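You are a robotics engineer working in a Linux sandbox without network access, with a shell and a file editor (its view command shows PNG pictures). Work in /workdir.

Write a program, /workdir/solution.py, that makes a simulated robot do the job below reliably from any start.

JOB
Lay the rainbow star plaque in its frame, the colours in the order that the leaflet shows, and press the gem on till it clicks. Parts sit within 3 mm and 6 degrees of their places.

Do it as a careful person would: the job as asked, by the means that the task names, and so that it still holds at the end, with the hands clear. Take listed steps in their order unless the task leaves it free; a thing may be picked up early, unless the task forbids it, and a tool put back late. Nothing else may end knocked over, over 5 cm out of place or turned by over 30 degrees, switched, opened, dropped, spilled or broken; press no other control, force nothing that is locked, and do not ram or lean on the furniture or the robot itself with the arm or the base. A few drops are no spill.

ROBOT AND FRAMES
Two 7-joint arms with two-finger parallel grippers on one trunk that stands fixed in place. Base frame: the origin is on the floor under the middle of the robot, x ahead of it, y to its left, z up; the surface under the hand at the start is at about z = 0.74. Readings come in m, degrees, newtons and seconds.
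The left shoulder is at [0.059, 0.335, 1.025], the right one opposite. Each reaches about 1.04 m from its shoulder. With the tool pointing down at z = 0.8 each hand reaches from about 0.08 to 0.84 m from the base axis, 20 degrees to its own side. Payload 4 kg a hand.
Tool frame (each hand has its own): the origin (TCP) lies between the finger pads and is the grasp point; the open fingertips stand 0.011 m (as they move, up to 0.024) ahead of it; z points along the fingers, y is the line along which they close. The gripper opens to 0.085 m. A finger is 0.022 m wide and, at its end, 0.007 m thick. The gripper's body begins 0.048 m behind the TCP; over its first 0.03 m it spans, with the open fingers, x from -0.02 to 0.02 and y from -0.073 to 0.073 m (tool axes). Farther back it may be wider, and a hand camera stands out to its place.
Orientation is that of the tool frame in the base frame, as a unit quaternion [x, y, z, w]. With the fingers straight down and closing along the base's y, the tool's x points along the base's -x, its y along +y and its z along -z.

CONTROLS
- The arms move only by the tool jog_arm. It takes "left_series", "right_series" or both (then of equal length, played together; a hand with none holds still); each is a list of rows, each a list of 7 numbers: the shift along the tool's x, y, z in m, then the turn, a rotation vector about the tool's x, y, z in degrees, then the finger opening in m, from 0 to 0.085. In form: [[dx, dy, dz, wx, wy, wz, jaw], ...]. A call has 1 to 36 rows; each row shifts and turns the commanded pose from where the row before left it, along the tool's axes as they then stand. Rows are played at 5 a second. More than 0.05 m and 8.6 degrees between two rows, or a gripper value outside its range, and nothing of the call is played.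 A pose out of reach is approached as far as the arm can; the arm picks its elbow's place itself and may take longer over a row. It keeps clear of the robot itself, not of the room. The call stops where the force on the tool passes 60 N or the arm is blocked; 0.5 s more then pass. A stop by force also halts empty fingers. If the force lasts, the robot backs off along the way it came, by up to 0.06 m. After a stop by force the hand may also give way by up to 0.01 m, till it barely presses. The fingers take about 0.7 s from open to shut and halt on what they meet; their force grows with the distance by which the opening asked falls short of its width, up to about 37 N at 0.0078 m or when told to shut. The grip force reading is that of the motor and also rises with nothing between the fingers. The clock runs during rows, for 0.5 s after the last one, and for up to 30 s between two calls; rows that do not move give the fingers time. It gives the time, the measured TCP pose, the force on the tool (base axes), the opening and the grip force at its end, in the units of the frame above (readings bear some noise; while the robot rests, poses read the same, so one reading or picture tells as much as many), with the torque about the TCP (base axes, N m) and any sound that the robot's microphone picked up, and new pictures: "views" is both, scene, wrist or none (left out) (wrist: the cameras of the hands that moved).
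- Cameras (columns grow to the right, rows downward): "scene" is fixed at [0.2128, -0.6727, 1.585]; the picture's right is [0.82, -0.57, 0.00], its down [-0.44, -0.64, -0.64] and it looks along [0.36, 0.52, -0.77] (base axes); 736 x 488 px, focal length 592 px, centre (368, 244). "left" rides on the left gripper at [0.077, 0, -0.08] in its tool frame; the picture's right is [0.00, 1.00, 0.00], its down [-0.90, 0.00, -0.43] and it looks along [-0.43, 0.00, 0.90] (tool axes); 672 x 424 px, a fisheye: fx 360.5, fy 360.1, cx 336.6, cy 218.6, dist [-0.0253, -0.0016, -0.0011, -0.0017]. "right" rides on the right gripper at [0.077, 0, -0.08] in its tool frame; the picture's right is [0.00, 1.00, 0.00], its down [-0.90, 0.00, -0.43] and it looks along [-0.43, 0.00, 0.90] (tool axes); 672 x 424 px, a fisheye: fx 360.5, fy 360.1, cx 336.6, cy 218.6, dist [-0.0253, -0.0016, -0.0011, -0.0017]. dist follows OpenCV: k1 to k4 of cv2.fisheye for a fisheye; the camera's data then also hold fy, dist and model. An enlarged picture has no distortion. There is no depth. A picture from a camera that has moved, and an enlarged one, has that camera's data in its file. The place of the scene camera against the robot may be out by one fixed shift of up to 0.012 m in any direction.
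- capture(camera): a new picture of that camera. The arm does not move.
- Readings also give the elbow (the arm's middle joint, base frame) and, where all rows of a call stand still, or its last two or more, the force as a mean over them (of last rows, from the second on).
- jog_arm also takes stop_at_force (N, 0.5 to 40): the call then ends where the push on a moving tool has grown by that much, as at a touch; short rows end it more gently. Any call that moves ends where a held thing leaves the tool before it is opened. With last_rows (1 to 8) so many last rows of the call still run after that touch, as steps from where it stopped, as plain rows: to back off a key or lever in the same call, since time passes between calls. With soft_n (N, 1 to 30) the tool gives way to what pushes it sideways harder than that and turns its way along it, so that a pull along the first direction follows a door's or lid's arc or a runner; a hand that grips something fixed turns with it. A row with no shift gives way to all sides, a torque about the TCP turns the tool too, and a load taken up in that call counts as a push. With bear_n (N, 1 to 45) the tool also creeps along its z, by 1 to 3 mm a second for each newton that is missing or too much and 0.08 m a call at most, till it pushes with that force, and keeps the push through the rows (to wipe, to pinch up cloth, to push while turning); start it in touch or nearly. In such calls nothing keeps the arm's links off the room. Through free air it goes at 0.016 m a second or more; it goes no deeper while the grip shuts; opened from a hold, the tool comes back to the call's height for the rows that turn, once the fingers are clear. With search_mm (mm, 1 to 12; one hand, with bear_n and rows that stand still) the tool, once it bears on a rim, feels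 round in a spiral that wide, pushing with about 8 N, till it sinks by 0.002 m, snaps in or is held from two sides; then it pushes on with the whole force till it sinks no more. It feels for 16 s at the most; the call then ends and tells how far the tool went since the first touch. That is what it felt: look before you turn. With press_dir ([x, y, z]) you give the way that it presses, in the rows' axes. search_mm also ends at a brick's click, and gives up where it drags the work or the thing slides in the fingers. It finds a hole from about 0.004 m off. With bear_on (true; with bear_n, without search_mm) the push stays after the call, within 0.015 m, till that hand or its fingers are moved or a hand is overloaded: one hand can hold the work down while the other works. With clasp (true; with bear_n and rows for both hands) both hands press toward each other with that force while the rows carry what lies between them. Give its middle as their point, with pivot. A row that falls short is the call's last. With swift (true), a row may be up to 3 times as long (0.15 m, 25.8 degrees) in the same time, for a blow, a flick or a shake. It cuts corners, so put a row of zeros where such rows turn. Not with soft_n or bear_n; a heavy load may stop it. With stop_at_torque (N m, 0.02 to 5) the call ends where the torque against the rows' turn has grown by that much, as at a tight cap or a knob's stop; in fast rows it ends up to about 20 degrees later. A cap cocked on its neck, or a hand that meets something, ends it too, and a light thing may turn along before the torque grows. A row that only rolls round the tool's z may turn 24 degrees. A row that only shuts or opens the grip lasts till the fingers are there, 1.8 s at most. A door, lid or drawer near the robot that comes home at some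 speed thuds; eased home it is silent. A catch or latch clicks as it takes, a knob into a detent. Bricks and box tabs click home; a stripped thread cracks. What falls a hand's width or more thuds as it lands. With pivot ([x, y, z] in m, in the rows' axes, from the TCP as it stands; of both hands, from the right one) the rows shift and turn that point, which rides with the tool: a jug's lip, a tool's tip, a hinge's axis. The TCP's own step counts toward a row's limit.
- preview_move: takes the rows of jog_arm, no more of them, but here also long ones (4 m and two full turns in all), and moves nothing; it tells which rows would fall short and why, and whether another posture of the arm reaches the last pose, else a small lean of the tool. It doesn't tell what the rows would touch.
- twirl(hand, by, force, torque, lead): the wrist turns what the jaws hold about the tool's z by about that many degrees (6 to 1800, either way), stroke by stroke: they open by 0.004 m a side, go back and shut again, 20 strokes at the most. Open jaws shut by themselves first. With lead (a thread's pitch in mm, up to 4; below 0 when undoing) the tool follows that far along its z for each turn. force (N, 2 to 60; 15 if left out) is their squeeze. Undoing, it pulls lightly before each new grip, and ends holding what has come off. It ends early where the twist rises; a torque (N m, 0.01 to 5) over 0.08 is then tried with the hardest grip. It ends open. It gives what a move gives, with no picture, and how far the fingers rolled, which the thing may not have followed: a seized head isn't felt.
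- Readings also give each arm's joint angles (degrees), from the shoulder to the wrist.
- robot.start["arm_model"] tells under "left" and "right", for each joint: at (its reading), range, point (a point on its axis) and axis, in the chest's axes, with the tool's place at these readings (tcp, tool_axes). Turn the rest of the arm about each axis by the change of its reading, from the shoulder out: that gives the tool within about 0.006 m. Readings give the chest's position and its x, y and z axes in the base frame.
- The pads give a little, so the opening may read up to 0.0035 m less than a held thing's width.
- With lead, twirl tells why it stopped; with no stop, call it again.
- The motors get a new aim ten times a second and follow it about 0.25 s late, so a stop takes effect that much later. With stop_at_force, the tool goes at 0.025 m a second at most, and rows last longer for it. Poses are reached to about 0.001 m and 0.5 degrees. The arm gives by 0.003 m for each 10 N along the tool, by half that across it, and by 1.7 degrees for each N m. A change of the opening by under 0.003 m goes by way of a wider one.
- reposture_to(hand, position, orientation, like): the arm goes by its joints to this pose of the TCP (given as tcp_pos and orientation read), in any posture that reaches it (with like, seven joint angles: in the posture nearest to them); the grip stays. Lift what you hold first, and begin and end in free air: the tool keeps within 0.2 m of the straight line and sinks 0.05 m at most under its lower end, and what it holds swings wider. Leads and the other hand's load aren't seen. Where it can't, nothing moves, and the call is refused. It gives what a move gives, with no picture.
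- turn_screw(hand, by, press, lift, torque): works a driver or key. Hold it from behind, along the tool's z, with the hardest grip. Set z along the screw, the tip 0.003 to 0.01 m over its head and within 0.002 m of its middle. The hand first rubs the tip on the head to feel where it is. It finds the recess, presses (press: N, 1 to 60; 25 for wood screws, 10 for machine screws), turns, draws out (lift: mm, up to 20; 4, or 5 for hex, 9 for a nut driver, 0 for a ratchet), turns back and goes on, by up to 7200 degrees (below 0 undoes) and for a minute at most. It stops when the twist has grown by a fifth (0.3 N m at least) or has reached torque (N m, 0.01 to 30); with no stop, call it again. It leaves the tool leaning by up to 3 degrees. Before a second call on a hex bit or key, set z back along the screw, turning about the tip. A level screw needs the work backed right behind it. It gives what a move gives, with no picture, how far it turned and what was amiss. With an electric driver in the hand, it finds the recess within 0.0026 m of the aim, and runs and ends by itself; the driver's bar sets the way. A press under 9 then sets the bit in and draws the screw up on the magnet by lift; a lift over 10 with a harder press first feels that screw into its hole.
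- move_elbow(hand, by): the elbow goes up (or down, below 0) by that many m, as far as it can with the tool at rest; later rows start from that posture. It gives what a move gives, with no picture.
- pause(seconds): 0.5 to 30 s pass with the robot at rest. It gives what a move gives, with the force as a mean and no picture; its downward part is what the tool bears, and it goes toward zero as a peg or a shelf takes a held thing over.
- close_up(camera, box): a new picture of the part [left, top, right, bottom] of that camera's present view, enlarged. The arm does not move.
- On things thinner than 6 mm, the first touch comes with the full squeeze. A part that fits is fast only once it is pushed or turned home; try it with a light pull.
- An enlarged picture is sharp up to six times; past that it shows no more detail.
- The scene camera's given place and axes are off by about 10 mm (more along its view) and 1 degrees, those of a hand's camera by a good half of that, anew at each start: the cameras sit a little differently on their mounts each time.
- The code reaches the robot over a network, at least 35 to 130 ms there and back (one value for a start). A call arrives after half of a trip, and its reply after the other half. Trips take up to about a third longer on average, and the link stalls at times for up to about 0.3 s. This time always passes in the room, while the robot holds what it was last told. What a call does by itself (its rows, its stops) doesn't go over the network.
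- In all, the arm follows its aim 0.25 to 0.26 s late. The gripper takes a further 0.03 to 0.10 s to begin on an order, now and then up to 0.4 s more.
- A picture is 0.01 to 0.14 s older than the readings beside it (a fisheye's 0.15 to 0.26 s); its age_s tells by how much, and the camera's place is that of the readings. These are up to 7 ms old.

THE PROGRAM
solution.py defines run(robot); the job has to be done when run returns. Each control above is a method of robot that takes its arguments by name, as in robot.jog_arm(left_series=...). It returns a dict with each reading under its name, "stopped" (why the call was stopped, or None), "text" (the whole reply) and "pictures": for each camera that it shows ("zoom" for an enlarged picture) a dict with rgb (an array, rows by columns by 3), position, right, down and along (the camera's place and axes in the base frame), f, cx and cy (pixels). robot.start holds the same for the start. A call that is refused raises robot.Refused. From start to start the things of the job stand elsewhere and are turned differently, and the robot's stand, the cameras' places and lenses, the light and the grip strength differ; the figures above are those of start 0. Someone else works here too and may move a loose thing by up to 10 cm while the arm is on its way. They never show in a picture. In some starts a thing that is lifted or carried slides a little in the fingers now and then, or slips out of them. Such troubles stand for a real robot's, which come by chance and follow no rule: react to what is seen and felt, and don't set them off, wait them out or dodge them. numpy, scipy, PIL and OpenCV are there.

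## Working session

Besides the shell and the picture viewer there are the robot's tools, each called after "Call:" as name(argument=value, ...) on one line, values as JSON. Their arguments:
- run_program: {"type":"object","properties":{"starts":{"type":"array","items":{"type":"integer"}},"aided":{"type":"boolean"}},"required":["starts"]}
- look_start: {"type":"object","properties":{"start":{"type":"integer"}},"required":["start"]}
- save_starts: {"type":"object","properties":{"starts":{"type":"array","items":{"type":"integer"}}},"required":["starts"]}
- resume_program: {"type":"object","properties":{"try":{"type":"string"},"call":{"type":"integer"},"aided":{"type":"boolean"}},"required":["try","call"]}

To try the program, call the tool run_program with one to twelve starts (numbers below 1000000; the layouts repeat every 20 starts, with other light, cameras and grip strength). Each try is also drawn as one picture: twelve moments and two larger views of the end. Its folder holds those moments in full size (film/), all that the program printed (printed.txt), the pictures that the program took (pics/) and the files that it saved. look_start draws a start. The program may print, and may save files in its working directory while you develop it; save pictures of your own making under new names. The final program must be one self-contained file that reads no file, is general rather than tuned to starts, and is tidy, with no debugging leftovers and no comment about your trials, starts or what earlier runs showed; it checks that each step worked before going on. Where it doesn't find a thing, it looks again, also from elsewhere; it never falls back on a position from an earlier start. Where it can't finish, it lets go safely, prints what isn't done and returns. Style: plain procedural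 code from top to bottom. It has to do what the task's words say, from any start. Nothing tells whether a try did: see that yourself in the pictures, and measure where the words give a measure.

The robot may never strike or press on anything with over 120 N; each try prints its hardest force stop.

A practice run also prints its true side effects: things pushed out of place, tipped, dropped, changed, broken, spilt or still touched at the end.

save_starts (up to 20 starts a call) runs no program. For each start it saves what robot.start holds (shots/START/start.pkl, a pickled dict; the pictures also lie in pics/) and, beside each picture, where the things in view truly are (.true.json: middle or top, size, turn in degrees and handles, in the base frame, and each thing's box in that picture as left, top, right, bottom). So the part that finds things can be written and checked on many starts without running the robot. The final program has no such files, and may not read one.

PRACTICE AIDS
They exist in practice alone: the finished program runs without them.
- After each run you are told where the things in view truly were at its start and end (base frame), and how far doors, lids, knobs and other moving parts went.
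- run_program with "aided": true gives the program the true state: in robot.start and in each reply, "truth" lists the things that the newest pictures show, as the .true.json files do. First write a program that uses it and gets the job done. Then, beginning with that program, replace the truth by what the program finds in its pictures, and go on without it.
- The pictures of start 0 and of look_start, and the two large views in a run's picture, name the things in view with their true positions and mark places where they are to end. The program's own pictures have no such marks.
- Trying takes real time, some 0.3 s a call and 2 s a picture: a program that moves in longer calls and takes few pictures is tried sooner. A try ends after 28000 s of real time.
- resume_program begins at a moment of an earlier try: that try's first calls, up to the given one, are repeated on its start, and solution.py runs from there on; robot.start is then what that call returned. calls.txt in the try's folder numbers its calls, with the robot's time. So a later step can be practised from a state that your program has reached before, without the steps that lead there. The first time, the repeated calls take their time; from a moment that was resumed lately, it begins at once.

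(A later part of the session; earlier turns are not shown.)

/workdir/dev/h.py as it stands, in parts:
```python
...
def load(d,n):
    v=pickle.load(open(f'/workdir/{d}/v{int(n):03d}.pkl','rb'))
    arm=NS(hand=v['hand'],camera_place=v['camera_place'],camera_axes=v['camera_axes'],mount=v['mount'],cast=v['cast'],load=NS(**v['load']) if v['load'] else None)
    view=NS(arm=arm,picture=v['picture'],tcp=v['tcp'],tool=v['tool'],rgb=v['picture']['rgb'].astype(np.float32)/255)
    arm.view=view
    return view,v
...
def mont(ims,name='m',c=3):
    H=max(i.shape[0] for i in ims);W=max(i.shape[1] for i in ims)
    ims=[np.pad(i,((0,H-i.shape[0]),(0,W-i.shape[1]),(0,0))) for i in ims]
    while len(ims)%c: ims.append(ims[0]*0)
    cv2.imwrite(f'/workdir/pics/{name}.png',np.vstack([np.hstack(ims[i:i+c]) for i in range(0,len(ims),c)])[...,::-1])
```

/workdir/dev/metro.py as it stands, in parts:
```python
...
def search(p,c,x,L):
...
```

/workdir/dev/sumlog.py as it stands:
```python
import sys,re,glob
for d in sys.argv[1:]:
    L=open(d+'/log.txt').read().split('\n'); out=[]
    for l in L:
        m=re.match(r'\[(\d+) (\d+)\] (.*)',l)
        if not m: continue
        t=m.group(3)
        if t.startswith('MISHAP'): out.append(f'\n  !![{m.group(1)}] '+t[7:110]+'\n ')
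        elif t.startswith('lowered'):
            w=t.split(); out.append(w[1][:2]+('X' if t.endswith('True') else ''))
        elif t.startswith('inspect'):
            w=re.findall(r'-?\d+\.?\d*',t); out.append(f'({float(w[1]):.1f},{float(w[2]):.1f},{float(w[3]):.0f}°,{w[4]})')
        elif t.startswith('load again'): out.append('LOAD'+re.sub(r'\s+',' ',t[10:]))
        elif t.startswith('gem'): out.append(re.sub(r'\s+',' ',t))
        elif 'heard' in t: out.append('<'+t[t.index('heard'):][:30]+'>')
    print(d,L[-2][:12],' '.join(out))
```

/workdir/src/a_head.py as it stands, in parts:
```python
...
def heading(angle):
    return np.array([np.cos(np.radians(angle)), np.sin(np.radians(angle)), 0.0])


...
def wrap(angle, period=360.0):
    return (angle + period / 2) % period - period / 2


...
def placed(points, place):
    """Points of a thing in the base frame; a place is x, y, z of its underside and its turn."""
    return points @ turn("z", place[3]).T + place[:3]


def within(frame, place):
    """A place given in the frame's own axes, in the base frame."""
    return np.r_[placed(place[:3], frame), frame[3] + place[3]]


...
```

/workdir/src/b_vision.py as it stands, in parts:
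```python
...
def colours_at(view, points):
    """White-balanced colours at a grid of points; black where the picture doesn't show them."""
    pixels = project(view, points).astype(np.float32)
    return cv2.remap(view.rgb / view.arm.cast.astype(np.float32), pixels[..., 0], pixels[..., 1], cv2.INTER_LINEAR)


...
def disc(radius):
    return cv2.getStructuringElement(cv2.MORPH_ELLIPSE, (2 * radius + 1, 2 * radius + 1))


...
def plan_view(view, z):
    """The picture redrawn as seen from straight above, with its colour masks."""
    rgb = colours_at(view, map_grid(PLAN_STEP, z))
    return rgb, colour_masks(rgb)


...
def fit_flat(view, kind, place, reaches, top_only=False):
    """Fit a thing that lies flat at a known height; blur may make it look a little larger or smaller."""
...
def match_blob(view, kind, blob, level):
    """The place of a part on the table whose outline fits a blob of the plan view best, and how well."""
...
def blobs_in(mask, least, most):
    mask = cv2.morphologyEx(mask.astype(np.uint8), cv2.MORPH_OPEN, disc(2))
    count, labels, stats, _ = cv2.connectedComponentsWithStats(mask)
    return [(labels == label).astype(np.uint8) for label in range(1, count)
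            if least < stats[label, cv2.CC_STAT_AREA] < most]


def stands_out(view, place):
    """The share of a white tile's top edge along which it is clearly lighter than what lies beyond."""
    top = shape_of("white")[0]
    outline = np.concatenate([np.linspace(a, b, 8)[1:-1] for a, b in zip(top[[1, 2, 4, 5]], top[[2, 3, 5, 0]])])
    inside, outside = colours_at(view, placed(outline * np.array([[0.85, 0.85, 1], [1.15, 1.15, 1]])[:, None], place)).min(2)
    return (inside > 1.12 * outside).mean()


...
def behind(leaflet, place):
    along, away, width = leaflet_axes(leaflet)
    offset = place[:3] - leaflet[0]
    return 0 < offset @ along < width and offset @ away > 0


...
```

```bash
cd /workdir && python3 dev/sumlog.py runs/012_start1[0125] | grep -v '^ *$' | cut -c1-900; sed -n '/^\[8[0-6] /p' runs/012_start6/log.txt | cut -c1-250; grep "part white" runs/012_start6/log.txt; cat dev/views.py
```

```text
runs/012_start10 [184 525]    wh (0.5,-0.1,-0°,1.0) wh (0.2,0.1,0°,1.0) wh (-0.2,-0.4,0°,1.0) wh (0.4,-0.3,0°,1.0) wh (0.3,0.2,0°,1.0) wh (-0.5,0.1,0°,1.0) re (1.2,0.6,0°,1.0) or (1.3,0.4,-0°,0.98) ye (1.9,0.0,-0°,1.0) gr (1.2,-0.3,1°,0.87) bl (1.6,0.1,0°,0.98) pu (1.0,0.6,0°,0.97) <heard: snap|stopped in row 15 > gem [-0.785 0.48 0.23 ] True
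runs/012_start11 [249 653]    wh (0.3,-0.5,0°,1.0) wh (-0.0,0.1,0°,1.0) 
  !![47] the fingers didn't close on the part
  wh (-1.3,-1.2,1°,1.0) wh (0.1,-0.2,0°,1.0) wh (0.3,0.4,0°,1.0) wh (-0.4,-0.2,0°,1.0) re (1.5,0.0,0°,0.96) orX orX or (1.5,-0.1,-0°,1.0) yeX ye (0.3,0.2,-0°,0.98) 
  !![156] the fingers landed on something
  gr (0.9,-0.3,0°,0.93) blX blX blX blX blX bl (1.8,0.0,0°,1.0) puX puX puX puX puX pu (0.9,0.2,-0°,0.97) <heard: snap|stopped in row 15 > gem [ 0.04 -0.31 -0.417] True
runs/012_start12 [222 606]    wh (0.5,-0.3,0°,1.0) wh (0.3,0.4,0°,0.98) wh (0.3,0.4,0°,1.0) wh (-0.6,0.2,-0°,1.0) wh (-0.5,0.1,0°,1.0) wh (-0.4,-0.7,0°,1.0) re (1.4,-0.3,1°,0.98) or (1.0,0.3,0°,0.98) yeX ye (1.3,-0.5,-0°,1.0) grX grX grX grX grX gr (0.5,0.2,-2°,0.78) bl (2.1,-0.1,0°,0.98) pu (0.9,0.3,0°,0.98) <heard: snap|stopped in row 15 > gem [ 0.702 0.28 -0.367] True
runs/012_start15 [201 565]    wh (0.1,0.3,-0°,1.0) wh (-0.4,0.2,0°,1.0) wh (-0.4,0.2,-0°,1.0) wh (-0.5,0.1,0°,1.0) wh (-0.2,0.2,0°,1.0) wh (0.8,-0.2,0°,1.0) re (0.8,-0.3,-0°,0.93) orX or (1.8,0.3,0°,0.95) ye (0.7,-0.5,0°,1.0) grX gr (0.9,0.8,-1°,0.87) bl (1.2,0.1,-0°,0.95) pu (1.2,-0.0,1°,0.93) <heard: snap|stopped in row 15 > gem [ 0.4 -0.104 -0.148] True
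[80 267]   mv l [ 0.567 -0.005  0.782 29.74  -2.438] [0.5 0.4 0.3] [-0.1  0.3  0.1] w 0.034 F [-0.2, -0.5, -0.2] j7 105.6 ez 1.2455 {'stop_at_force': 3.0}  
[80 267] lowered white (np.float64(0.0), np.float64(0.0)) 1.8 2.1 [0.511 0.36  2.062] False
[81 268]   mv l [ 0.563 -0.005  0.782 29.74  -2.438] [0.7 0.1 1.4] [-0.1  0.3  0.1] w 0.034 F [-0.4, 0.8, -0.1] j7 105.2 ez 1.2491   
[82 270]   mv l [ 0.563 -0.005  0.782 29.74  -2.438] [0.5 0.2 0.4] [-0.1  0.3  0.1] w 0.0411 F [0.3, 0.4, 0.6] j7 105.2 ez 1.2471   
[83 273]   mv l [ 0.56  -0.     0.783 29.74  -2.438] [ 0.7 -0.1 -0.2] [-0.1  0.3  0.1] w 0.0408 F [-0.5, 0.6, 0.2] j7 105.2 ez 1.2536   
[84 274]   mv l [ 0.56  -0.     0.803 29.74  -2.438] [ 0.7  0.1 -0. ] [-0.1  0.3  0.1] w 0.0408 F [0.1, 0.0, 0.0] j7 105.4 ez 1.2612   
[85 276]   mv l [ 0.56  -0.     0.853 29.74  -2.438] [-0.1 -0.2 -0.2] [ 0.2 -0.   0.1] w 0.085 F [-0.5, 0.1, -1.0] j7 105.8 ez 1.2861  VIEW29 
[85 276] frame [-0.949  1.588 -0.38 ] 0.9
[85 276] inspect white -210 [0.282 0.545] 0.14 1.0
[85 276] plan white [ 0.734  0.3    0.74  80.983] left {'angle': -30, 'width': 0.0341, 'tilt': 0, 'height': np.float64(0.0052), 'shift': np.float64(0.0), 'cost': 0.0} [ 0.734  0.3    0.768 50.983  0.   ] [  0.615   0.029   0.778 149.579   0.   ] 0.34
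[85 276] travel left 3 -0.0139
[86 282]   mv l [ 0.734  0.3    0.838 50.983  0.   ] [ 0.1 -1.  -0.5] [-0.1 -0.  -0.2] w 0.0482 F [0.0, -0.1, 0.0] j7 119.6 ez 1.2191  VIEW30 
[86 282] MISHAP the white part isn't where it was
[17 89] part white [ 0.734  0.3    0.74  80.983] [0.927 0.978]
[17 89] part white [  0.503   0.109   0.74  161.657] [0.951 0.969]
[17 89] part white [ 0.645 -0.312  0.74  25.716] [0.976 0.825]
[17 89] part white [ 0.471  0.274  0.74  88.801] [0.993 0.846]
[17 89] part white [ 0.49  -0.038  0.74  79.746] [0.95  0.987]
[17 89] part white [ 0.379 -0.155  0.74  74.669] [0.975 0.99 ]
import sys,pickle,numpy as np,cv2
d=sys.argv[1]; ims=[]
for n in sys.argv[2:]:
    v=pickle.load(open(f'{d}/v{int(n):03d}.pkl','rb')); im=v['picture']['rgb'].copy(); cv2.putText(im,n,(5,20),0,.7,(255,0,0),2); ims.append(im)
c=3 if len(ims)>4 else 2
while len(ims)%c: ims.append(ims[0]*0)
cv2.imwrite('/workdir/pics/m.png',np.vstack([np.hstack(ims[i:i+c]) for i in range(0,len(ims),c)])[...,::-1])
```

View /workdir/runs/012_start14/film.png

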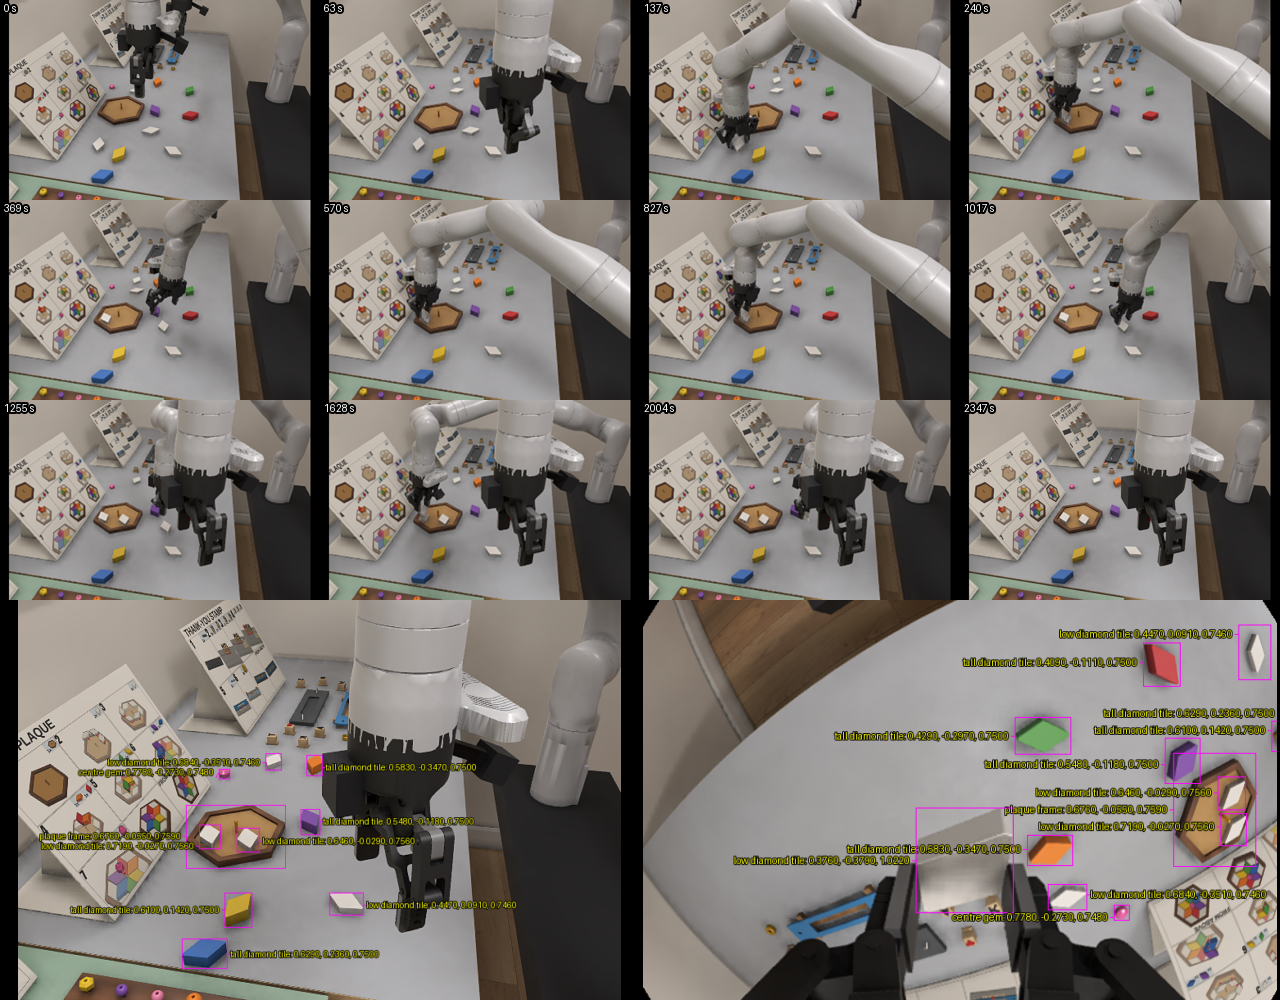

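```bash
cd /workdir && python3 dev/views.py runs/012_start6 30 31 32 33; sed -n '/^\[1[7-9] /p;/^\[2[0-9] /p' runs/012_start14/log.txt | cut -c1-330 | grep -v "part "; grep "frame \[" runs/012_start14/log.txt | awk '{print}' | head -12
```

```text
[17 88]   mv l [  0.655  -0.04    0.866 217.643  -6.   ] [ 0.2 -0.  -0.7] [ 0.1 -0.1 -0.2] w 0.0851 F [-0.6, -0.2, 0.2] j7 -71.0 ez 1.2107  VIEW14 
[17 88] calibrate left [674.356 -54.155  -1.279  -4.997   1.428 -14.746   2.576  -5.914   9.278] [0.99  0.949 0.944 0.986 0.986]
[17 88] colours 0.7941177 ['red', 'orange', 'yellow', 'green', 'blue', 'purple']
[17 88] leaflets [[0.798, -0.672, 0.791, -0.494], [0.795, -0.214, 0.795, -0.084], [1.056, -0.678, 1.054, -0.522], [0.794, -0.222, 0.793, 0.196], [0.845, 0.318, 0.844, 0.698], [1.058, -0.7, 1.057, -0.418], [0.799, -0.7, 0.79, -0.486], [0.791, 0.058, 0.789, 0.202], [0.844, 0.322, 0.837, 0.684], [0.798, -0.7, 0.795, -0.488], [0.793
[17 88] plan white [ 0.537  0.002  0.74  20.488] left {'angle': 30, 'width': 0.0341, 'tilt': -12, 'height': np.float64(0.006724685732663568), 'shift': np.float64(-0.0022870285989953524), 'cost': 1.0} [  0.535   0.      0.77  230.488 -12.   ] [  0.725  -0.024   0.78  148.721 -12.   ] 1.38
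[17 88] travel left 1 0.002
[18 106]   mv l [  0.535   0.      0.84  230.488 -12.   ] [ 0.6 -0.4  0.5] [-0.1  0.  -0.1] w 0.0481 F [0.5, 0.8, -0.9] j7 -91.3 ez 1.3095  VIEW15 
[18 106] seen white [ 0.539  0.003  0.74  20.285] (np.float32(0.9760358), np.float64(0.8192771084337349))
[18 106] plan white [ 0.539  0.003  0.74  20.285] left {'angle': 30, 'width': 0.0341, 'tilt': -12, 'height': np.float64(0.006724685732663568), 'shift': np.float64(-0.0022870285989953524), 'cost': 1.0} [  0.537   0.001   0.77  230.285 -12.   ] [  0.725  -0.024   0.78  148.721 -12.   ] 1.34
[19 110]   mv l [  0.537   0.001   0.784 230.285 -12.   ] [ 0.1 -0.6  0.1] [0.  0.1 0.1] w 0.0481 F [-0.5, -0.1, 0.5] j7 -92.0 ez 1.2809   
[20 112]   mv l [  0.537   0.001   0.77  230.285 -12.   ] [-0.5  0.2 -0.2] [-0.1  0.   0.1] w 0.0481 F [-0.1, -0.5, -0.3] j7 -92.2 ez 1.2731 {'stop_at_force': 3.0}  
[21 114]   mv l [  0.537   0.001   0.77  230.285 -12.   ] [-0.6  0.2 -0.2] [-0.1  0.   0.1] w 0.0338 F [-0.3, 0.2, 0.2] j7 -92.2 ez 1.2731   
[21 114] gripped 0.0338 26.5 [-3.337  0.    29.241] 0.6039066431551753
[22 116]   mv l [  0.537   0.001   0.816 230.285 -12.   ] [ 0.3  0.  -0.4] [-0.1  0.   0.1] w 0.0338 F [1.1, 0.2, 1.1] j7 -91.3 ez 1.2954   
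[22 116] travel left 1 0.002
[23 120]   mv l [  0.722  -0.026   0.815 148.721 -11.916] [-0.1  2.  -0.2] [0.1 0.2 0. ] w 0.0 F [0.0, 0.7, -0.7] j7 -2.0 ez 1.1929  VIEW16 stopped in row 18 (left hand): the held thing left the tool; the commanded pose is now the measured one
[23 120] MISHAP the left hand didn't get there: stopped in row 18 (left hand): the held thing left the tool; the commanded pose is now the measured one
[24 121]   mv l [  0.721  -0.024   0.815 148.736 -11.7  ] [-0.2  1.   0. ] [-0.1  0.   0. ] w 0.0077 F [-0.2, -0.2, 0.0] j7 -2.0 ez 1.1927   
[25 123]   mv l [  0.721  -0.024   0.9   148.736 -11.7  ] [ 0.6  0.7 -0.2] [-0.1  0.   0. ] w 0.0077 F [-0.6, -0.6, 0.3] j7 -0.5 ez 1.2146   
[26 125]   mv l [  0.721  -0.024   0.9   148.736 -11.7  ] [0.7 0.8 0.4] [-0.1  0.   0. ] w 0.0851 F [-0.1, -1.0, -0.7] j7 -0.5 ez 1.2146  VIEW17 
[26 125] plan white [  0.692   0.107   0.74  103.286] left {'angle': 30, 'width': 0.0341, 'tilt': -12, 'height': np.float64(0.006724685732663568), 'shift': np.float64(-0.0022870285989953524), 'cost': 1.0} [  0.691   0.109   0.77  133.286 -12.   ] [  0.725  -0.024   0.78  148.721 -12.   ] 1.24
[26 125] travel left 1 0.002
[27 130]   mv l [  0.691   0.109   0.84  133.286 -12.   ] [ 1.1 -0.3 -0.2] [ 0.1 -0.  -0.1] w 0.0481 F [-0.2, -0.7, -0.1] j7 20.9 ez 1.2735  VIEW18 
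[27 130] seen white [  0.692   0.107   0.74  102.838] (np.float32(0.9731312), np.float64(0.927710843373494))
[27 130] plan white [  0.692   0.107   0.74  102.838] left {'angle': 30, 'width': 0.0341, 'tilt': -12, 'height': np.float64(0.006724685732663568), 'shift': np.float64(-0.0022870285989953524), 'cost': 1.0} [  0.69    0.109   0.77  132.838 -12.   ] [  0.725  -0.024   0.78  148.721 -12.   ] 1.19
[28 135]   mv l [  0.69    0.109   0.784 132.838 -12.   ] [ 0.5  0.7 -0.4] [ 0.1 -0.1 -0.1] w 0.0481 F [-0.2, -0.3, -0.3] j7 21.1 ez 1.2496   
[29 137]   mv l [  0.69    0.109   0.77  132.838 -12.   ] [ 1.  -0.5 -0.8] [ 0.1  0.  -0.1] w 0.0481 F [0.4, -0.7, -0.2] j7 21.0 ez 1.2415 {'stop_at_force': 3.0}  
[32 143] frame [-0.406 -0.109  0.041] 0.78
[36 150] frame [ 0.083 -0.029 -0.014] 0.74
[40 156] frame [0.034 0.33  0.062] 0.76
[44 163] frame [-0.107 -0.136 -0.048] 0.76
[48 169] frame [-0.115 -0.171 -0.024] 0.74
[52 176] frame [ 0.285 -0.261 -0.076] 0.74
[56 182] frame [0.087 0.175 0.009] 0.76
[60 189] frame [-0.102 -0.027 -0.038] 0.72
[76 224] frame [-0.048 -0.267  0.056] 0.78
[80 230] frame [ 0.171  0.306 -0.041] 0.72
[84 237] frame [-0.031  0.001  0.045] 0.77
[88 243] frame [-0.234 -0.025  0.002] 0.76
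```

View /workdir/pics/m.png

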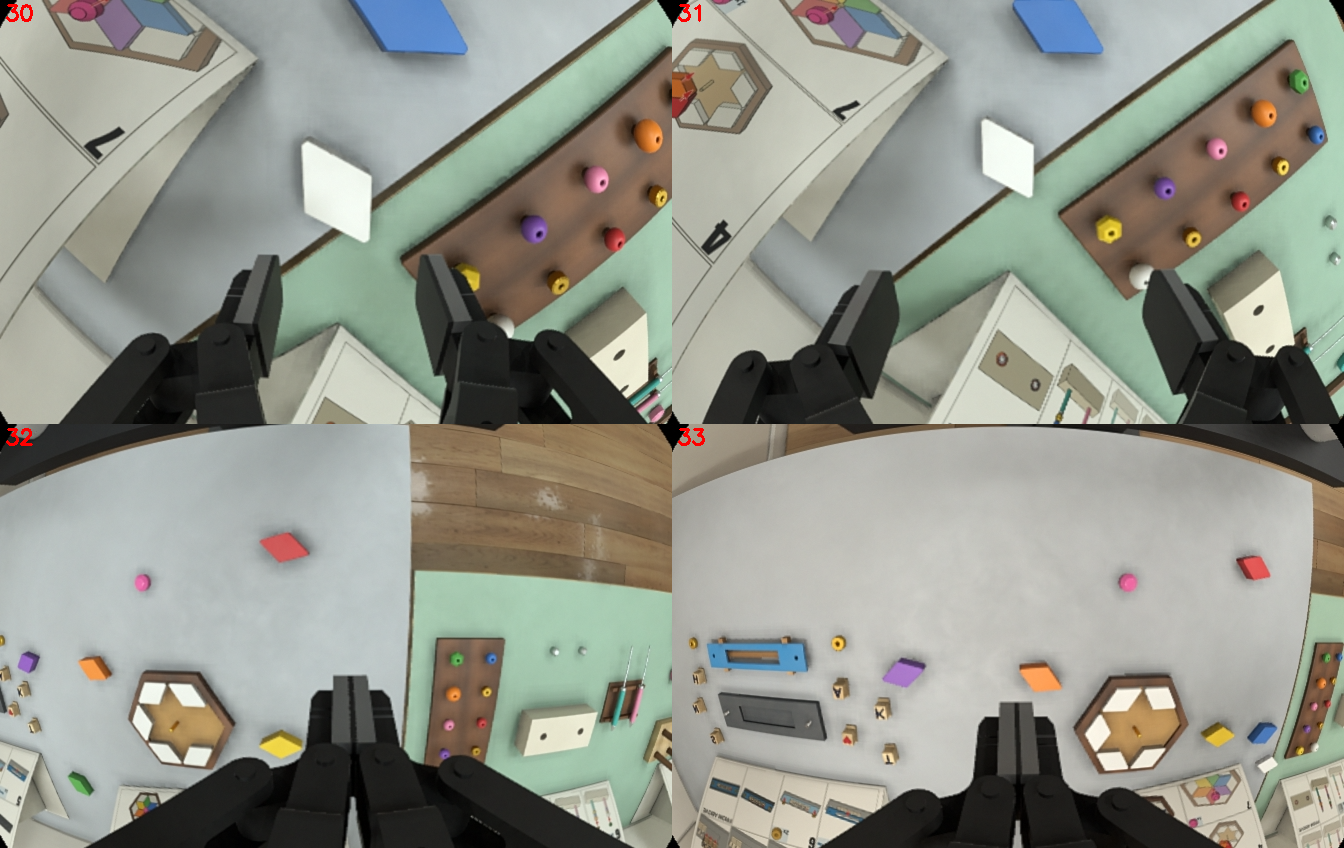

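```bash
cd /workdir/dev && cat > t_w.py <<'E'
from h import *
view,v=load(sys.argv[1],sys.argv[2])
level=S.TABLE+.011
rgb,masks=S.plan_view(view,level)
light = cv2.GaussianBlur(rgb.min(2), (0, 0), 0.7)
around = np.maximum(cv2.morphologyEx(light, cv2.MORPH_OPEN, S.disc(13)), 0.15)
for ratio in (1.14,1.3,1.5):
    for blob in S.blobs_in(masks['pale']&(light>ratio*around),200,1500):
        place,ov=S.match_blob(view,'white',blob,level)
        ring = cv2.dilate(blob, S.disc(7)) > cv2.dilate(blob, S.disc(3))
        print(ratio,place,round(ov,2),'grey',masks['grey'][ring].mean().round(2),[S.behind(l,place) for l in v['leaflets']].count(True),S.stands_out(view,place),S.fit_flat(view,'white',place,(.003,.002,.001)))
print(v['truth'][:2])
E
python3 t_w.py runs/012_start6 30; grep -n "travel .* -0\|travel .* 0.00[01]" ../runs/01[12]_*/log.txt | cut -c1-100 | head -30
```

```text
1.14 [ 0.556  0.677  0.74  78.   ] 0.77 grey 0.0 0 0.3333333333333333 (array([ 0.555,  0.672,  0.74 , 77.096]), 0.24358974358974358)
1.14 [ 0.565  0.526  0.74  60.   ] 0.73 grey 0.01 0 0.25 (array([ 0.565,  0.524,  0.74 , 57.009]), 0.2524271844660194)
1.14 [  0.601   0.58    0.74  114.   ] 0.74 grey 0.01 0 0.4166666666666667 (array([  0.602,   0.576,   0.74 , 120.149]), 0.24271844660194175)
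1.14 [  0.605   0.679   0.74  168.   ] 0.71 grey 0.01 0 0.4166666666666667 (array([  0.603,   0.681,   0.74 , 172.219]), 0.3076923076923077)
1.14 [ 0.622  0.465  0.74  30.   ] 0.8 grey 0.0 0 0.5 (array([ 0.621,  0.463,  0.74 , 30.284]), 0.33980582524271846)
1.14 [ 0.763  0.386  0.74  48.   ] 0.73 grey 0.36 0 0.4166666666666667 (array([ 0.765,  0.391,  0.74 , 39.163]), 0.4358974358974359)
1.14 [ 0.803  0.333  0.74  36.   ] 0.69 grey 0.13 0 0.4583333333333333 (array([ 0.802,  0.333,  0.74 , 36.447]), 0.21621621621621623)
1.14 [ 0.824  0.416  0.74  54.   ] 0.68 grey 0.38 3 0.08333333333333333 (array([ 0.824,  0.415,  0.74 , 45.75 ]), 0.20512820512820512)
1.14 [  0.805   0.489   0.74  102.   ] 0.81 grey 0.45 3 0.625 (array([ 0.804,  0.487,  0.74 , 99.327]), 0.3076923076923077)
1.14 [ 0.868  0.416  0.74  36.   ] 0.65 grey 0.2 3 0.25 (array([ 0.87 ,  0.417,  0.74 , 29.522]), 0.23300970873786409)
1.3 [ 0.675  0.285  0.74  24.   ] 0.68 grey 0.18 0 0.2916666666666667 (array([ 0.674,  0.287,  0.74 , 29.528]), 0.37254901960784315)
1.3 [ 0.556  0.679  0.74  72.   ] 0.66 grey 0.0 0 0.4166666666666667 (array([ 0.555,  0.673,  0.74 , 70.166]), 0.23711340206185566)
1.3 [  0.558   0.544   0.74  174.   ] 0.61 grey 0.01 0 0.125 (array([  0.558,   0.547,   0.74 , 174.137]), 0.2087912087912088)
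1.3 [ 0.628  0.465  0.74  36.   ] 0.78 grey 0.0 0 0.5 (array([ 0.628,  0.464,  0.74 , 30.679]), 0.36893203883495146)
1.3 [ 0.631  0.57   0.74  24.   ] 0.73 grey 0.0 1 0.5833333333333334 (array([ 0.635,  0.571,  0.74 , 29.126]), 0.27184466019417475)
1.3 [ 0.763  0.394  0.74  78.   ] 0.66 grey 0.1 0 0.25 (array([ 0.765,  0.392,  0.74 , 94.804]), 0.2564102564102564)
1.3 [  0.809   0.074   0.74  132.   ] 0.75 grey 0.21 3 0.25 (array([  0.809,   0.075,   0.74 , 130.829]), 0.1794871794871795)
1.3 [ 0.955  0.145  0.74  12.   ] 0.66 grey 0.46 3 0.3333333333333333 (array([ 0.952,  0.146,  0.74 , 19.374]), 0.3402061855670103)
1.3 [  1.      0.169   0.74  156.   ] 0.64 grey 0.24 3 0.20833333333333334 (array([  1.003,   0.167,   0.74 , 145.948]), 0.27184466019417475)
1.5 [ 0.645  0.287  0.74  36.   ] 0.7 grey 0.13 0 0.3333333333333333 (array([ 0.645,  0.288,  0.74 , 29.89 ]), 0.2549019607843137)
1.5 [ 0.556  0.681  0.74  72.   ] 0.64 grey 0.0 0 0.4166666666666667 (array([ 0.555,  0.673,  0.74 , 70.168]), 0.23711340206185566)
1.5 [ 0.628  0.463  0.74  30.   ] 0.79 grey 0.0 0 0.5 (array([ 0.629,  0.464,  0.74 , 28.517]), 0.44660194174757284)
1.5 [ 0.635  0.572  0.74  36.   ] 0.75 grey 0.0 1 0.5 (array([ 0.635,  0.572,  0.74 , 33.389]), 0.26126126126126126)
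1.5 [ 0.777  0.183  0.74  84.   ] 0.76 grey 0.46 3 0.3333333333333333 (array([ 0.778,  0.181,  0.74 , 91.274]), 0.2696629213483146)
[{'name': 'plaque frame', 'centre': [0.615, -0.032, 0.759], 'size': [0.188, 0.163, 0.038], 'yaw': -90.0, 'tilt': 0, 'foot_top_z': [0.74, 0.778]}, {'name': 'low diamond tile', 'centre': [0.668, -0.062, 0.756], 'size': [0.062, 0.039, 0.013], 'yaw': -120.0, 'tilt': 0, 'foot_top_z': [0.75, 0.763]}]
../runs/012_start10/log.txt:238:[97 298] travel left 3 -0.0008
../runs/012_start11/log.txt:346:[153 439] travel right 3 -0.0592
../runs/012_start11/log.txt:357:[159 454] travel right 1 -0.0592
../runs/012_start12/log.txt:168:[59 217] travel right 1 -0.007
../runs/012_start14/log.txt:1236:[625 1250] travel right 1 -0.0038
../runs/012_start15/log.txt:346:[153 439] travel left 3 -0.0767
../runs/012_start6/log.txt:215:[85 276] travel left 3 -0.0139
```

```bash
cd /workdir && grep -A1 -h "lowered \(red\|or\|ye\|gr\|bl\|pu\)" runs/012_start11/log.txt | grep lowered | sed 's/np.float64//g' | cut -c1-120; grep -h "lowered \(gr\)" runs/012_start12/log.txt | sed 's/np.float64//g' | cut -c1-120; sed -n '/^\[15[2-7] /p' runs/012_start11/log.txt | cut -c1-260
```

```text
[112 341] lowered red ((0.0), (0.0)) 1.8 1.9 [-0.057  0.637  1.855] False
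[125 378] lowered orange ((0.0), (0.0)) 1.8 12.1 [ 0.115 -0.682 12.06 ] True
[129 386] lowered orange ((0.0), (0.0)) 1.8 10.5 [ 0.356 -0.796 10.495] True
[133 395] lowered orange ((-0.5), (0.0)) 1.8 2.0 [ 0.329 -1.412  2.002] False
[145 424] lowered yellow ((0.0), (0.0)) 1.8 10.9 [-0.205  0.829 10.889] True
[149 432] lowered yellow ((0.0), (0.0)) 1.8 1.0 [0.468 0.151 1.016] False
[167 481] lowered green ((0.0), (0.0)) 1.8 0.8 [-0.448  0.713  0.848] False
[180 515] lowered blue ((0.0), (0.0)) 1.8 27.8 [-0.323 -0.831 27.812] True
[184 520] lowered blue ((0.0), (0.0)) 1.8 28.0 [-0.045 -0.569 28.031] True
[188 526] lowered blue ((-0.5), (0.0)) 1.8 27.6 [-0.793 -0.436 27.626] True
[192 533] lowered blue ((0.0), (0.7)) 1.8 20.4 [-0.227  0.119 20.371] True
[196 539] lowered blue ((0.0), (-0.7)) 1.8 27.6 [-0.388 -0.302 27.57 ] True
[200 548] lowered blue ((0.7), (0.0)) 1.8 1.5 [0.433 1.398 1.475] False
[212 575] lowered purple ((0.0), (0.0)) 8.2 19.2 [ 0.361 -0.307 19.231] True
[216 581] lowered purple ((0.0), (0.0)) 8.2 26.4 [ 0.4   -0.339 26.406] True
[220 587] lowered purple ((-0.5), (0.0)) 8.3 27.3 [-0.191 -0.463 27.284] True
[224 594] lowered purple ((0.0), (0.7)) 8.2 26.4 [-0.034  0.167 26.428] True
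[228 601] lowered purple ((0.0), (-0.7)) 8.2 20.3 [ 0.563 -0.417 20.312] True
[232 609] lowered purple ((0.7), (0.0)) 8.2 7.6 [-0.554  0.052  7.608] False
[162 481] lowered green ((0.0), (0.0)) 1.8 27.2 [ 1.201 -0.491 27.189] True
[166 486] lowered green ((0.0), (0.0)) 1.8 26.9 [ 1.084 -0.448 26.925] True
[170 492] lowered green ((-0.5), (0.0)) 1.8 26.7 [ 0.292 -0.239 26.714] True
[174 498] lowered green ((0.0), (0.7)) 1.8 26.2 [ 0.017 -0.187 26.232] True
[178 504] lowered green ((0.0), (-0.7)) 1.8 26.3 [ 0.138 -0.114 26.313] True
[182 513] lowered green ((0.7), (0.0)) 1.8 2.0 [-0.172  0.467  2.004] False
[152 437]   mv r [   0.596   -0.06     0.81  -150.977    3.604] [ 0.7  0.6 -0.1] [ 0.  -0.2 -0.2] w 0.0408 F [-0.9, -0.1, -0.1] j7 11.6 ez 1.2635   
[153 439]   mv r [   0.596   -0.06     0.86  -150.977    3.604] [-0.6  1.2  0. ] [-0.1 -0.1 -0.2] w 0.0852 F [-0.6, 0.3, -0.8] j7 10.6 ez 1.2844  VIEW46 
[153 439] frame [ 0.016 -0.13  -0.015] 0.82
[153 439] inspect yellow -120 [0.268 0.205] -0.4 0.98
[153 439] plan green [ 0.793 -0.365  0.74  47.241] right {'angle': -30, 'width': 0.0341, 'tilt': -8, 'height': np.float64(0.014220602740373815), 'shift': np.float64(-0.00353090411056072), 'cost': 0.7943310539518174} [   0.793   -0.365    0.777 -162.759   -8.  
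[153 439] travel right 3 -0.0592
[154 445]   mv r [   0.793   -0.365    0.847 -162.759   -8.   ] [ 0.3  0.8 -0.3] [0.  0.3 0.1] w 0.0481 F [0.3, 0.7, 0.5] j7 27.1 ez 1.191  VIEW47 
[154 445] seen green [ 0.793 -0.365  0.74  47.219] (np.float32(0.96183205), 0.9814814814814815)
[154 445] plan green [ 0.793 -0.365  0.74  47.219] right {'angle': -30, 'width': 0.0341, 'tilt': -8, 'height': np.float64(0.014220602740373815), 'shift': np.float64(-0.00353090411056072), 'cost': 0.7943310539518174} [   0.793   -0.365    0.777 -162.781   -8.  
[155 448]   mv r [   0.793   -0.365    0.792 -162.781   -8.   ] [ 0.4  1.3 -0.7] [-0.1 -0.   0.1] w 0.0481 F [-0.1, 0.0, 0.7] j7 28.4 ez 1.1798   
[156 450]   mv r [   0.793   -0.365    0.777 -162.781   -8.   ] [ 0.5 -0.3  9.6] [-0.1 -0.   0.1] w 0.0481 F [-0.2, -0.1, 0.0] j7 28.5 ez 1.1782 {'stop_at_force': 3.0}  stopped in row 5 (right hand): the force on the tool changed by as much as was asked; the c
[156 450] MISHAP the fingers landed on something
[157 451]   mv r [   0.793   -0.365    0.787 -162.781   -8.   ] [ 0.6 -0.2  0.2] [-0.1 -0.   0.1] w 0.0552 F [0.0, 0.8, -0.4] j7 28.6 ez 1.1782   
```

```bash
cd /workdir/dev && cat > t_or.py <<'E'
from h import *
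import re,glob
ims=[]
for d in sorted(glob.glob('/workdir/runs/01[012]_*')):
    L=open(d+'/log.txt').read()
    m=re.search(r'VIEW(\d+)[^\n]*\n[^\n]*\n[^\n]*inspect orange',L)
    if not m: continue
    view,v=load(d[9:],m.group(1)); fr=v['frame']
    def hsv(pts):
        c=S.colours_at(view,pts[None]); h=cv2.cvtColor(c,cv2.COLOR_RGB2HSV)[0]; h[:,0]=S.wrap(h[:,0]); return np.percentile(h,[15,50,85],axis=0).T
    g=np.array([[x,y,0] for x in np.linspace(-.01,.01,7) for y in np.linspace(-.008,.008,7)])
    o=hsv(S.placed(g+[0,0,.021],S.within(fr,v['slots'][7]['place'])))
    f=hsv(np.vstack([S.placed(g,S.within(fr,v['slots'][k]['place'])) for k in (8,9,10,11)]))
    r=hsv(S.placed(np.array([S.heading(a)*.076+S.heading(a+90)*t+[0,0,.015] for a in range(0,360,60) for t in np.linspace(-.03,.03,9)]),fr))
    fm=lambda a:'h%3.0f%3.0f%3.0f s%.2f %.2f %.2f v%.2f %.2f %.2f'%tuple(a.ravel())
    print(d[-7:],'O',fm(o),'|F',fm(f),'|R',fm(r))
    ims.append(cv2.resize(view.picture['rgb'],None,fx=.5,fy=.5,interpolation=cv2.INTER_AREA))
mont(ims[:12],c=4)
E
python3 t_or.py; cd ..; python3 - <<'E'
import pickle
for n in (47,48):
    v=pickle.load(open(f'runs/012_start11/v{n:03d}.pkl','rb'))
    print([(t['centre'],t['yaw']) for t in v['truth'] if t['centre'][1]<-.27 and 'tall' in t['name']])
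E
```

```text
_start2 O h 25 25 25 s0.69 0.70 0.70 v0.96 0.97 0.98 |F h 30 31 32 s0.50 0.52 0.54 v0.55 0.62 0.66 |R h 21 21 22 s0.31 0.36 0.42 v0.39 0.45 0.49
_start3 O h 23 23 24 s0.66 0.66 0.67 v0.77 0.77 0.78 |F h 30 31 32 s0.50 0.52 0.53 v0.45 0.50 0.55 |R h 20 22 31 s0.09 0.26 0.39 v0.35 0.40 0.75
_start1 O h 24 24 24 s0.70 0.71 0.72 v0.70 0.72 0.73 |F h 30 31 31 s0.52 0.54 0.56 v0.37 0.42 0.46 |R h 20 22 23 s0.33 0.40 0.45 v0.27 0.30 0.34
_start4 O h 25 25 25 s0.71 0.71 0.73 v0.87 0.88 0.89 |F h 30 31 32 s0.50 0.52 0.53 v0.51 0.56 0.61 |R h 20 21 22 s0.32 0.40 0.44 v0.33 0.39 0.41
_start5 O h 25 25 25 s0.67 0.67 0.68 v0.81 0.82 0.83 |F h 31 32 32 s0.51 0.53 0.54 v0.48 0.52 0.58 |R h 21 22 36 s0.07 0.31 0.40 v0.40 0.44 0.79
_start7 O h 25 26 26 s0.62 0.62 0.63 v0.90 0.91 0.92 |F h 31 33 33 s0.49 0.51 0.52 v0.57 0.62 0.69 |R h 21 22 27 s0.08 0.27 0.37 v0.47 0.52 0.74
_start8 O h 24 24 24 s0.69 0.70 0.71 v0.76 0.77 0.78 |F h 30 31 32 s0.50 0.52 0.53 v0.45 0.50 0.54 |R h 20 22 27 s0.13 0.33 0.37 v0.34 0.40 0.50
_start9 O h 24 24 25 s0.64 0.65 0.66 v0.91 0.92 0.92 |F h 31 32 33 s0.50 0.51 0.52 v0.55 0.61 0.66 |R h 21 22 26 s0.16 0.33 0.37 v0.37 0.46 0.58
start10 O h 23 23 24 s0.68 0.69 0.70 v0.77 0.77 0.77 |F h 31 31 32 s0.50 0.51 0.53 v0.46 0.51 0.56 |R h 21 22 28 s0.10 0.33 0.38 v0.35 0.39 0.55
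start11 O h 23 24 24 s0.68 0.69 0.71 v0.76 0.79 0.81 |F h 30 31 32 s0.52 0.54 0.56 v0.39 0.46 0.52 |R h 21 22 23 s0.32 0.38 0.44 v0.29 0.34 0.39
start12 O h 24 25 25 s0.66 0.68 0.70 v0.96 0.99 1.00 |F h 30 31 31 s0.50 0.52 0.54 v0.52 0.60 0.64 |R h 19 21 23 s0.15 0.33 0.39 v0.37 0.47 0.54
start15 O h 27 27 28 s0.58 0.59 0.59 v0.96 0.96 0.96 |F h 32 33 34 s0.48 0.50 0.51 v0.66 0.72 0.79 |R h 10 22 24 s0.04 0.29 0.38 v0.51 0.58 0.95
[([0.793, -0.365, 0.75], 47.0)]
[([0.793, -0.365, 0.75], 47.0)]
```

View /workdir/pics/m.png

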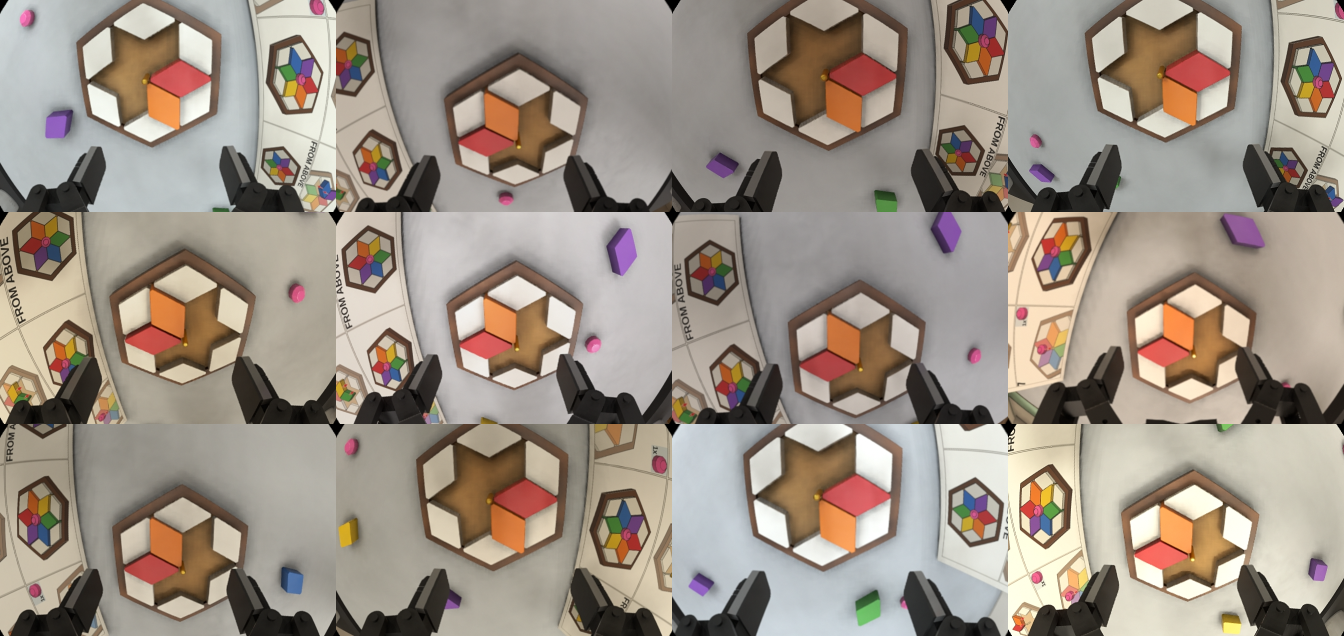

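```bash
cd /workdir; sed -n '/^\[15[89] /p;/^\[16[0-3] /p' runs/012_start11/log.txt | cut -c1-230; grep -o "leaflets.*" runs/012_start11/log.txt | cut -c1-700; python3 dev/views.py runs/012_start11 47 48
```

```text
[158 453]   mv r [   0.793   -0.365    0.9   -162.781   -8.   ] [ 1.6  0.4 -0.1] [-0.1 -0.   0.1] w 0.0552 F [0.7, -0.4, 0.2] j7 25.3 ez 1.202   
[159 454]   mv r [   0.793   -0.365    0.9   -162.781   -8.   ] [0.9 0.7 0. ] [-0.1 -0.   0.1] w 0.0852 F [-0.4, -0.9, 0.8] j7 25.5 ez 1.2039  VIEW48 
[159 454] plan green [ 0.793 -0.365  0.74  47.107] right {'angle': -30, 'width': 0.0341, 'tilt': -8, 'height': np.float64(0.014220602740373815), 'shift': np.float64(-0.00353090411056072), 'cost': 0.7943310539518174} [   0.793   -0
[159 454] travel right 1 -0.0592
[160 458]   mv r [   0.793   -0.365    0.847 -162.893   -8.   ] [-0.  -1.1  0. ] [-0.1 -0.   0.2] w 0.0481 F [0.1, -0.3, -0.6] j7 27.0 ez 1.1992  VIEW49 
[160 458] seen green [ 0.793 -0.366  0.74  47.232] (np.float32(0.9621212), 0.9629629629629629)
[160 458] plan green [ 0.793 -0.366  0.74  47.232] right {'angle': -30, 'width': 0.0341, 'tilt': -8, 'height': np.float64(0.014220602740373815), 'shift': np.float64(-0.00553090411056072), 'cost': 1.0443310539518174} [   0.795   -0
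[161 461]   mv r [   0.795   -0.365    0.792 -162.768   -8.   ] [ 0.2 -0.1 -0.5] [-0.1 -0.   0.1] w 0.0481 F [-0.4, 0.3, 0.1] j7 27.8 ez 1.1761   
[162 464]   mv r [   0.795   -0.365    0.777 -162.768   -8.   ] [0.2 0.6 0.2] [-0.1 -0.   0.1] w 0.0485 F [-0.1, 0.5, 0.9] j7 27.9 ez 1.172 {'stop_at_force': 3.0}  
[163 465]   mv r [   0.795   -0.365    0.777 -162.768   -8.   ] [-0.1  0.4 -0.1] [-0.2  0.1  0.1] w 0.034 F [-0.7, -1.2, 0.5] j7 27.9 ez 1.1708   
[163 465] gripped 0.034 35.7 [-7.381  0.    36.534] 0.2940474004743356
leaflets [[0.62, 0.526, 0.623, 0.68], [0.729, -0.27, 0.733, 0.014], [0.749, -0.61, 0.745, -0.444], [0.798, 0.528, 0.799, 0.698], [1.009, -0.648, 1.007, -0.48], [0.726, -0.268, 0.729, 0.15], [0.795, 0.368, 0.797, 0.698], [1.006, -0.664, 1.006, -0.532], [0.729, 0.022, 0.73, 0.16], [0.797, 0.378, 0.797, 0.62], [1.003, 0.378, 1.003, 0.502], [0.725, -0.262, 0.728, 0.158], [0.741, -0.7, 0.74, -0.436], [0.793, 0.376, 0.793, 0.528], [1.006, -0.522, 1.01, -0.3]]
```

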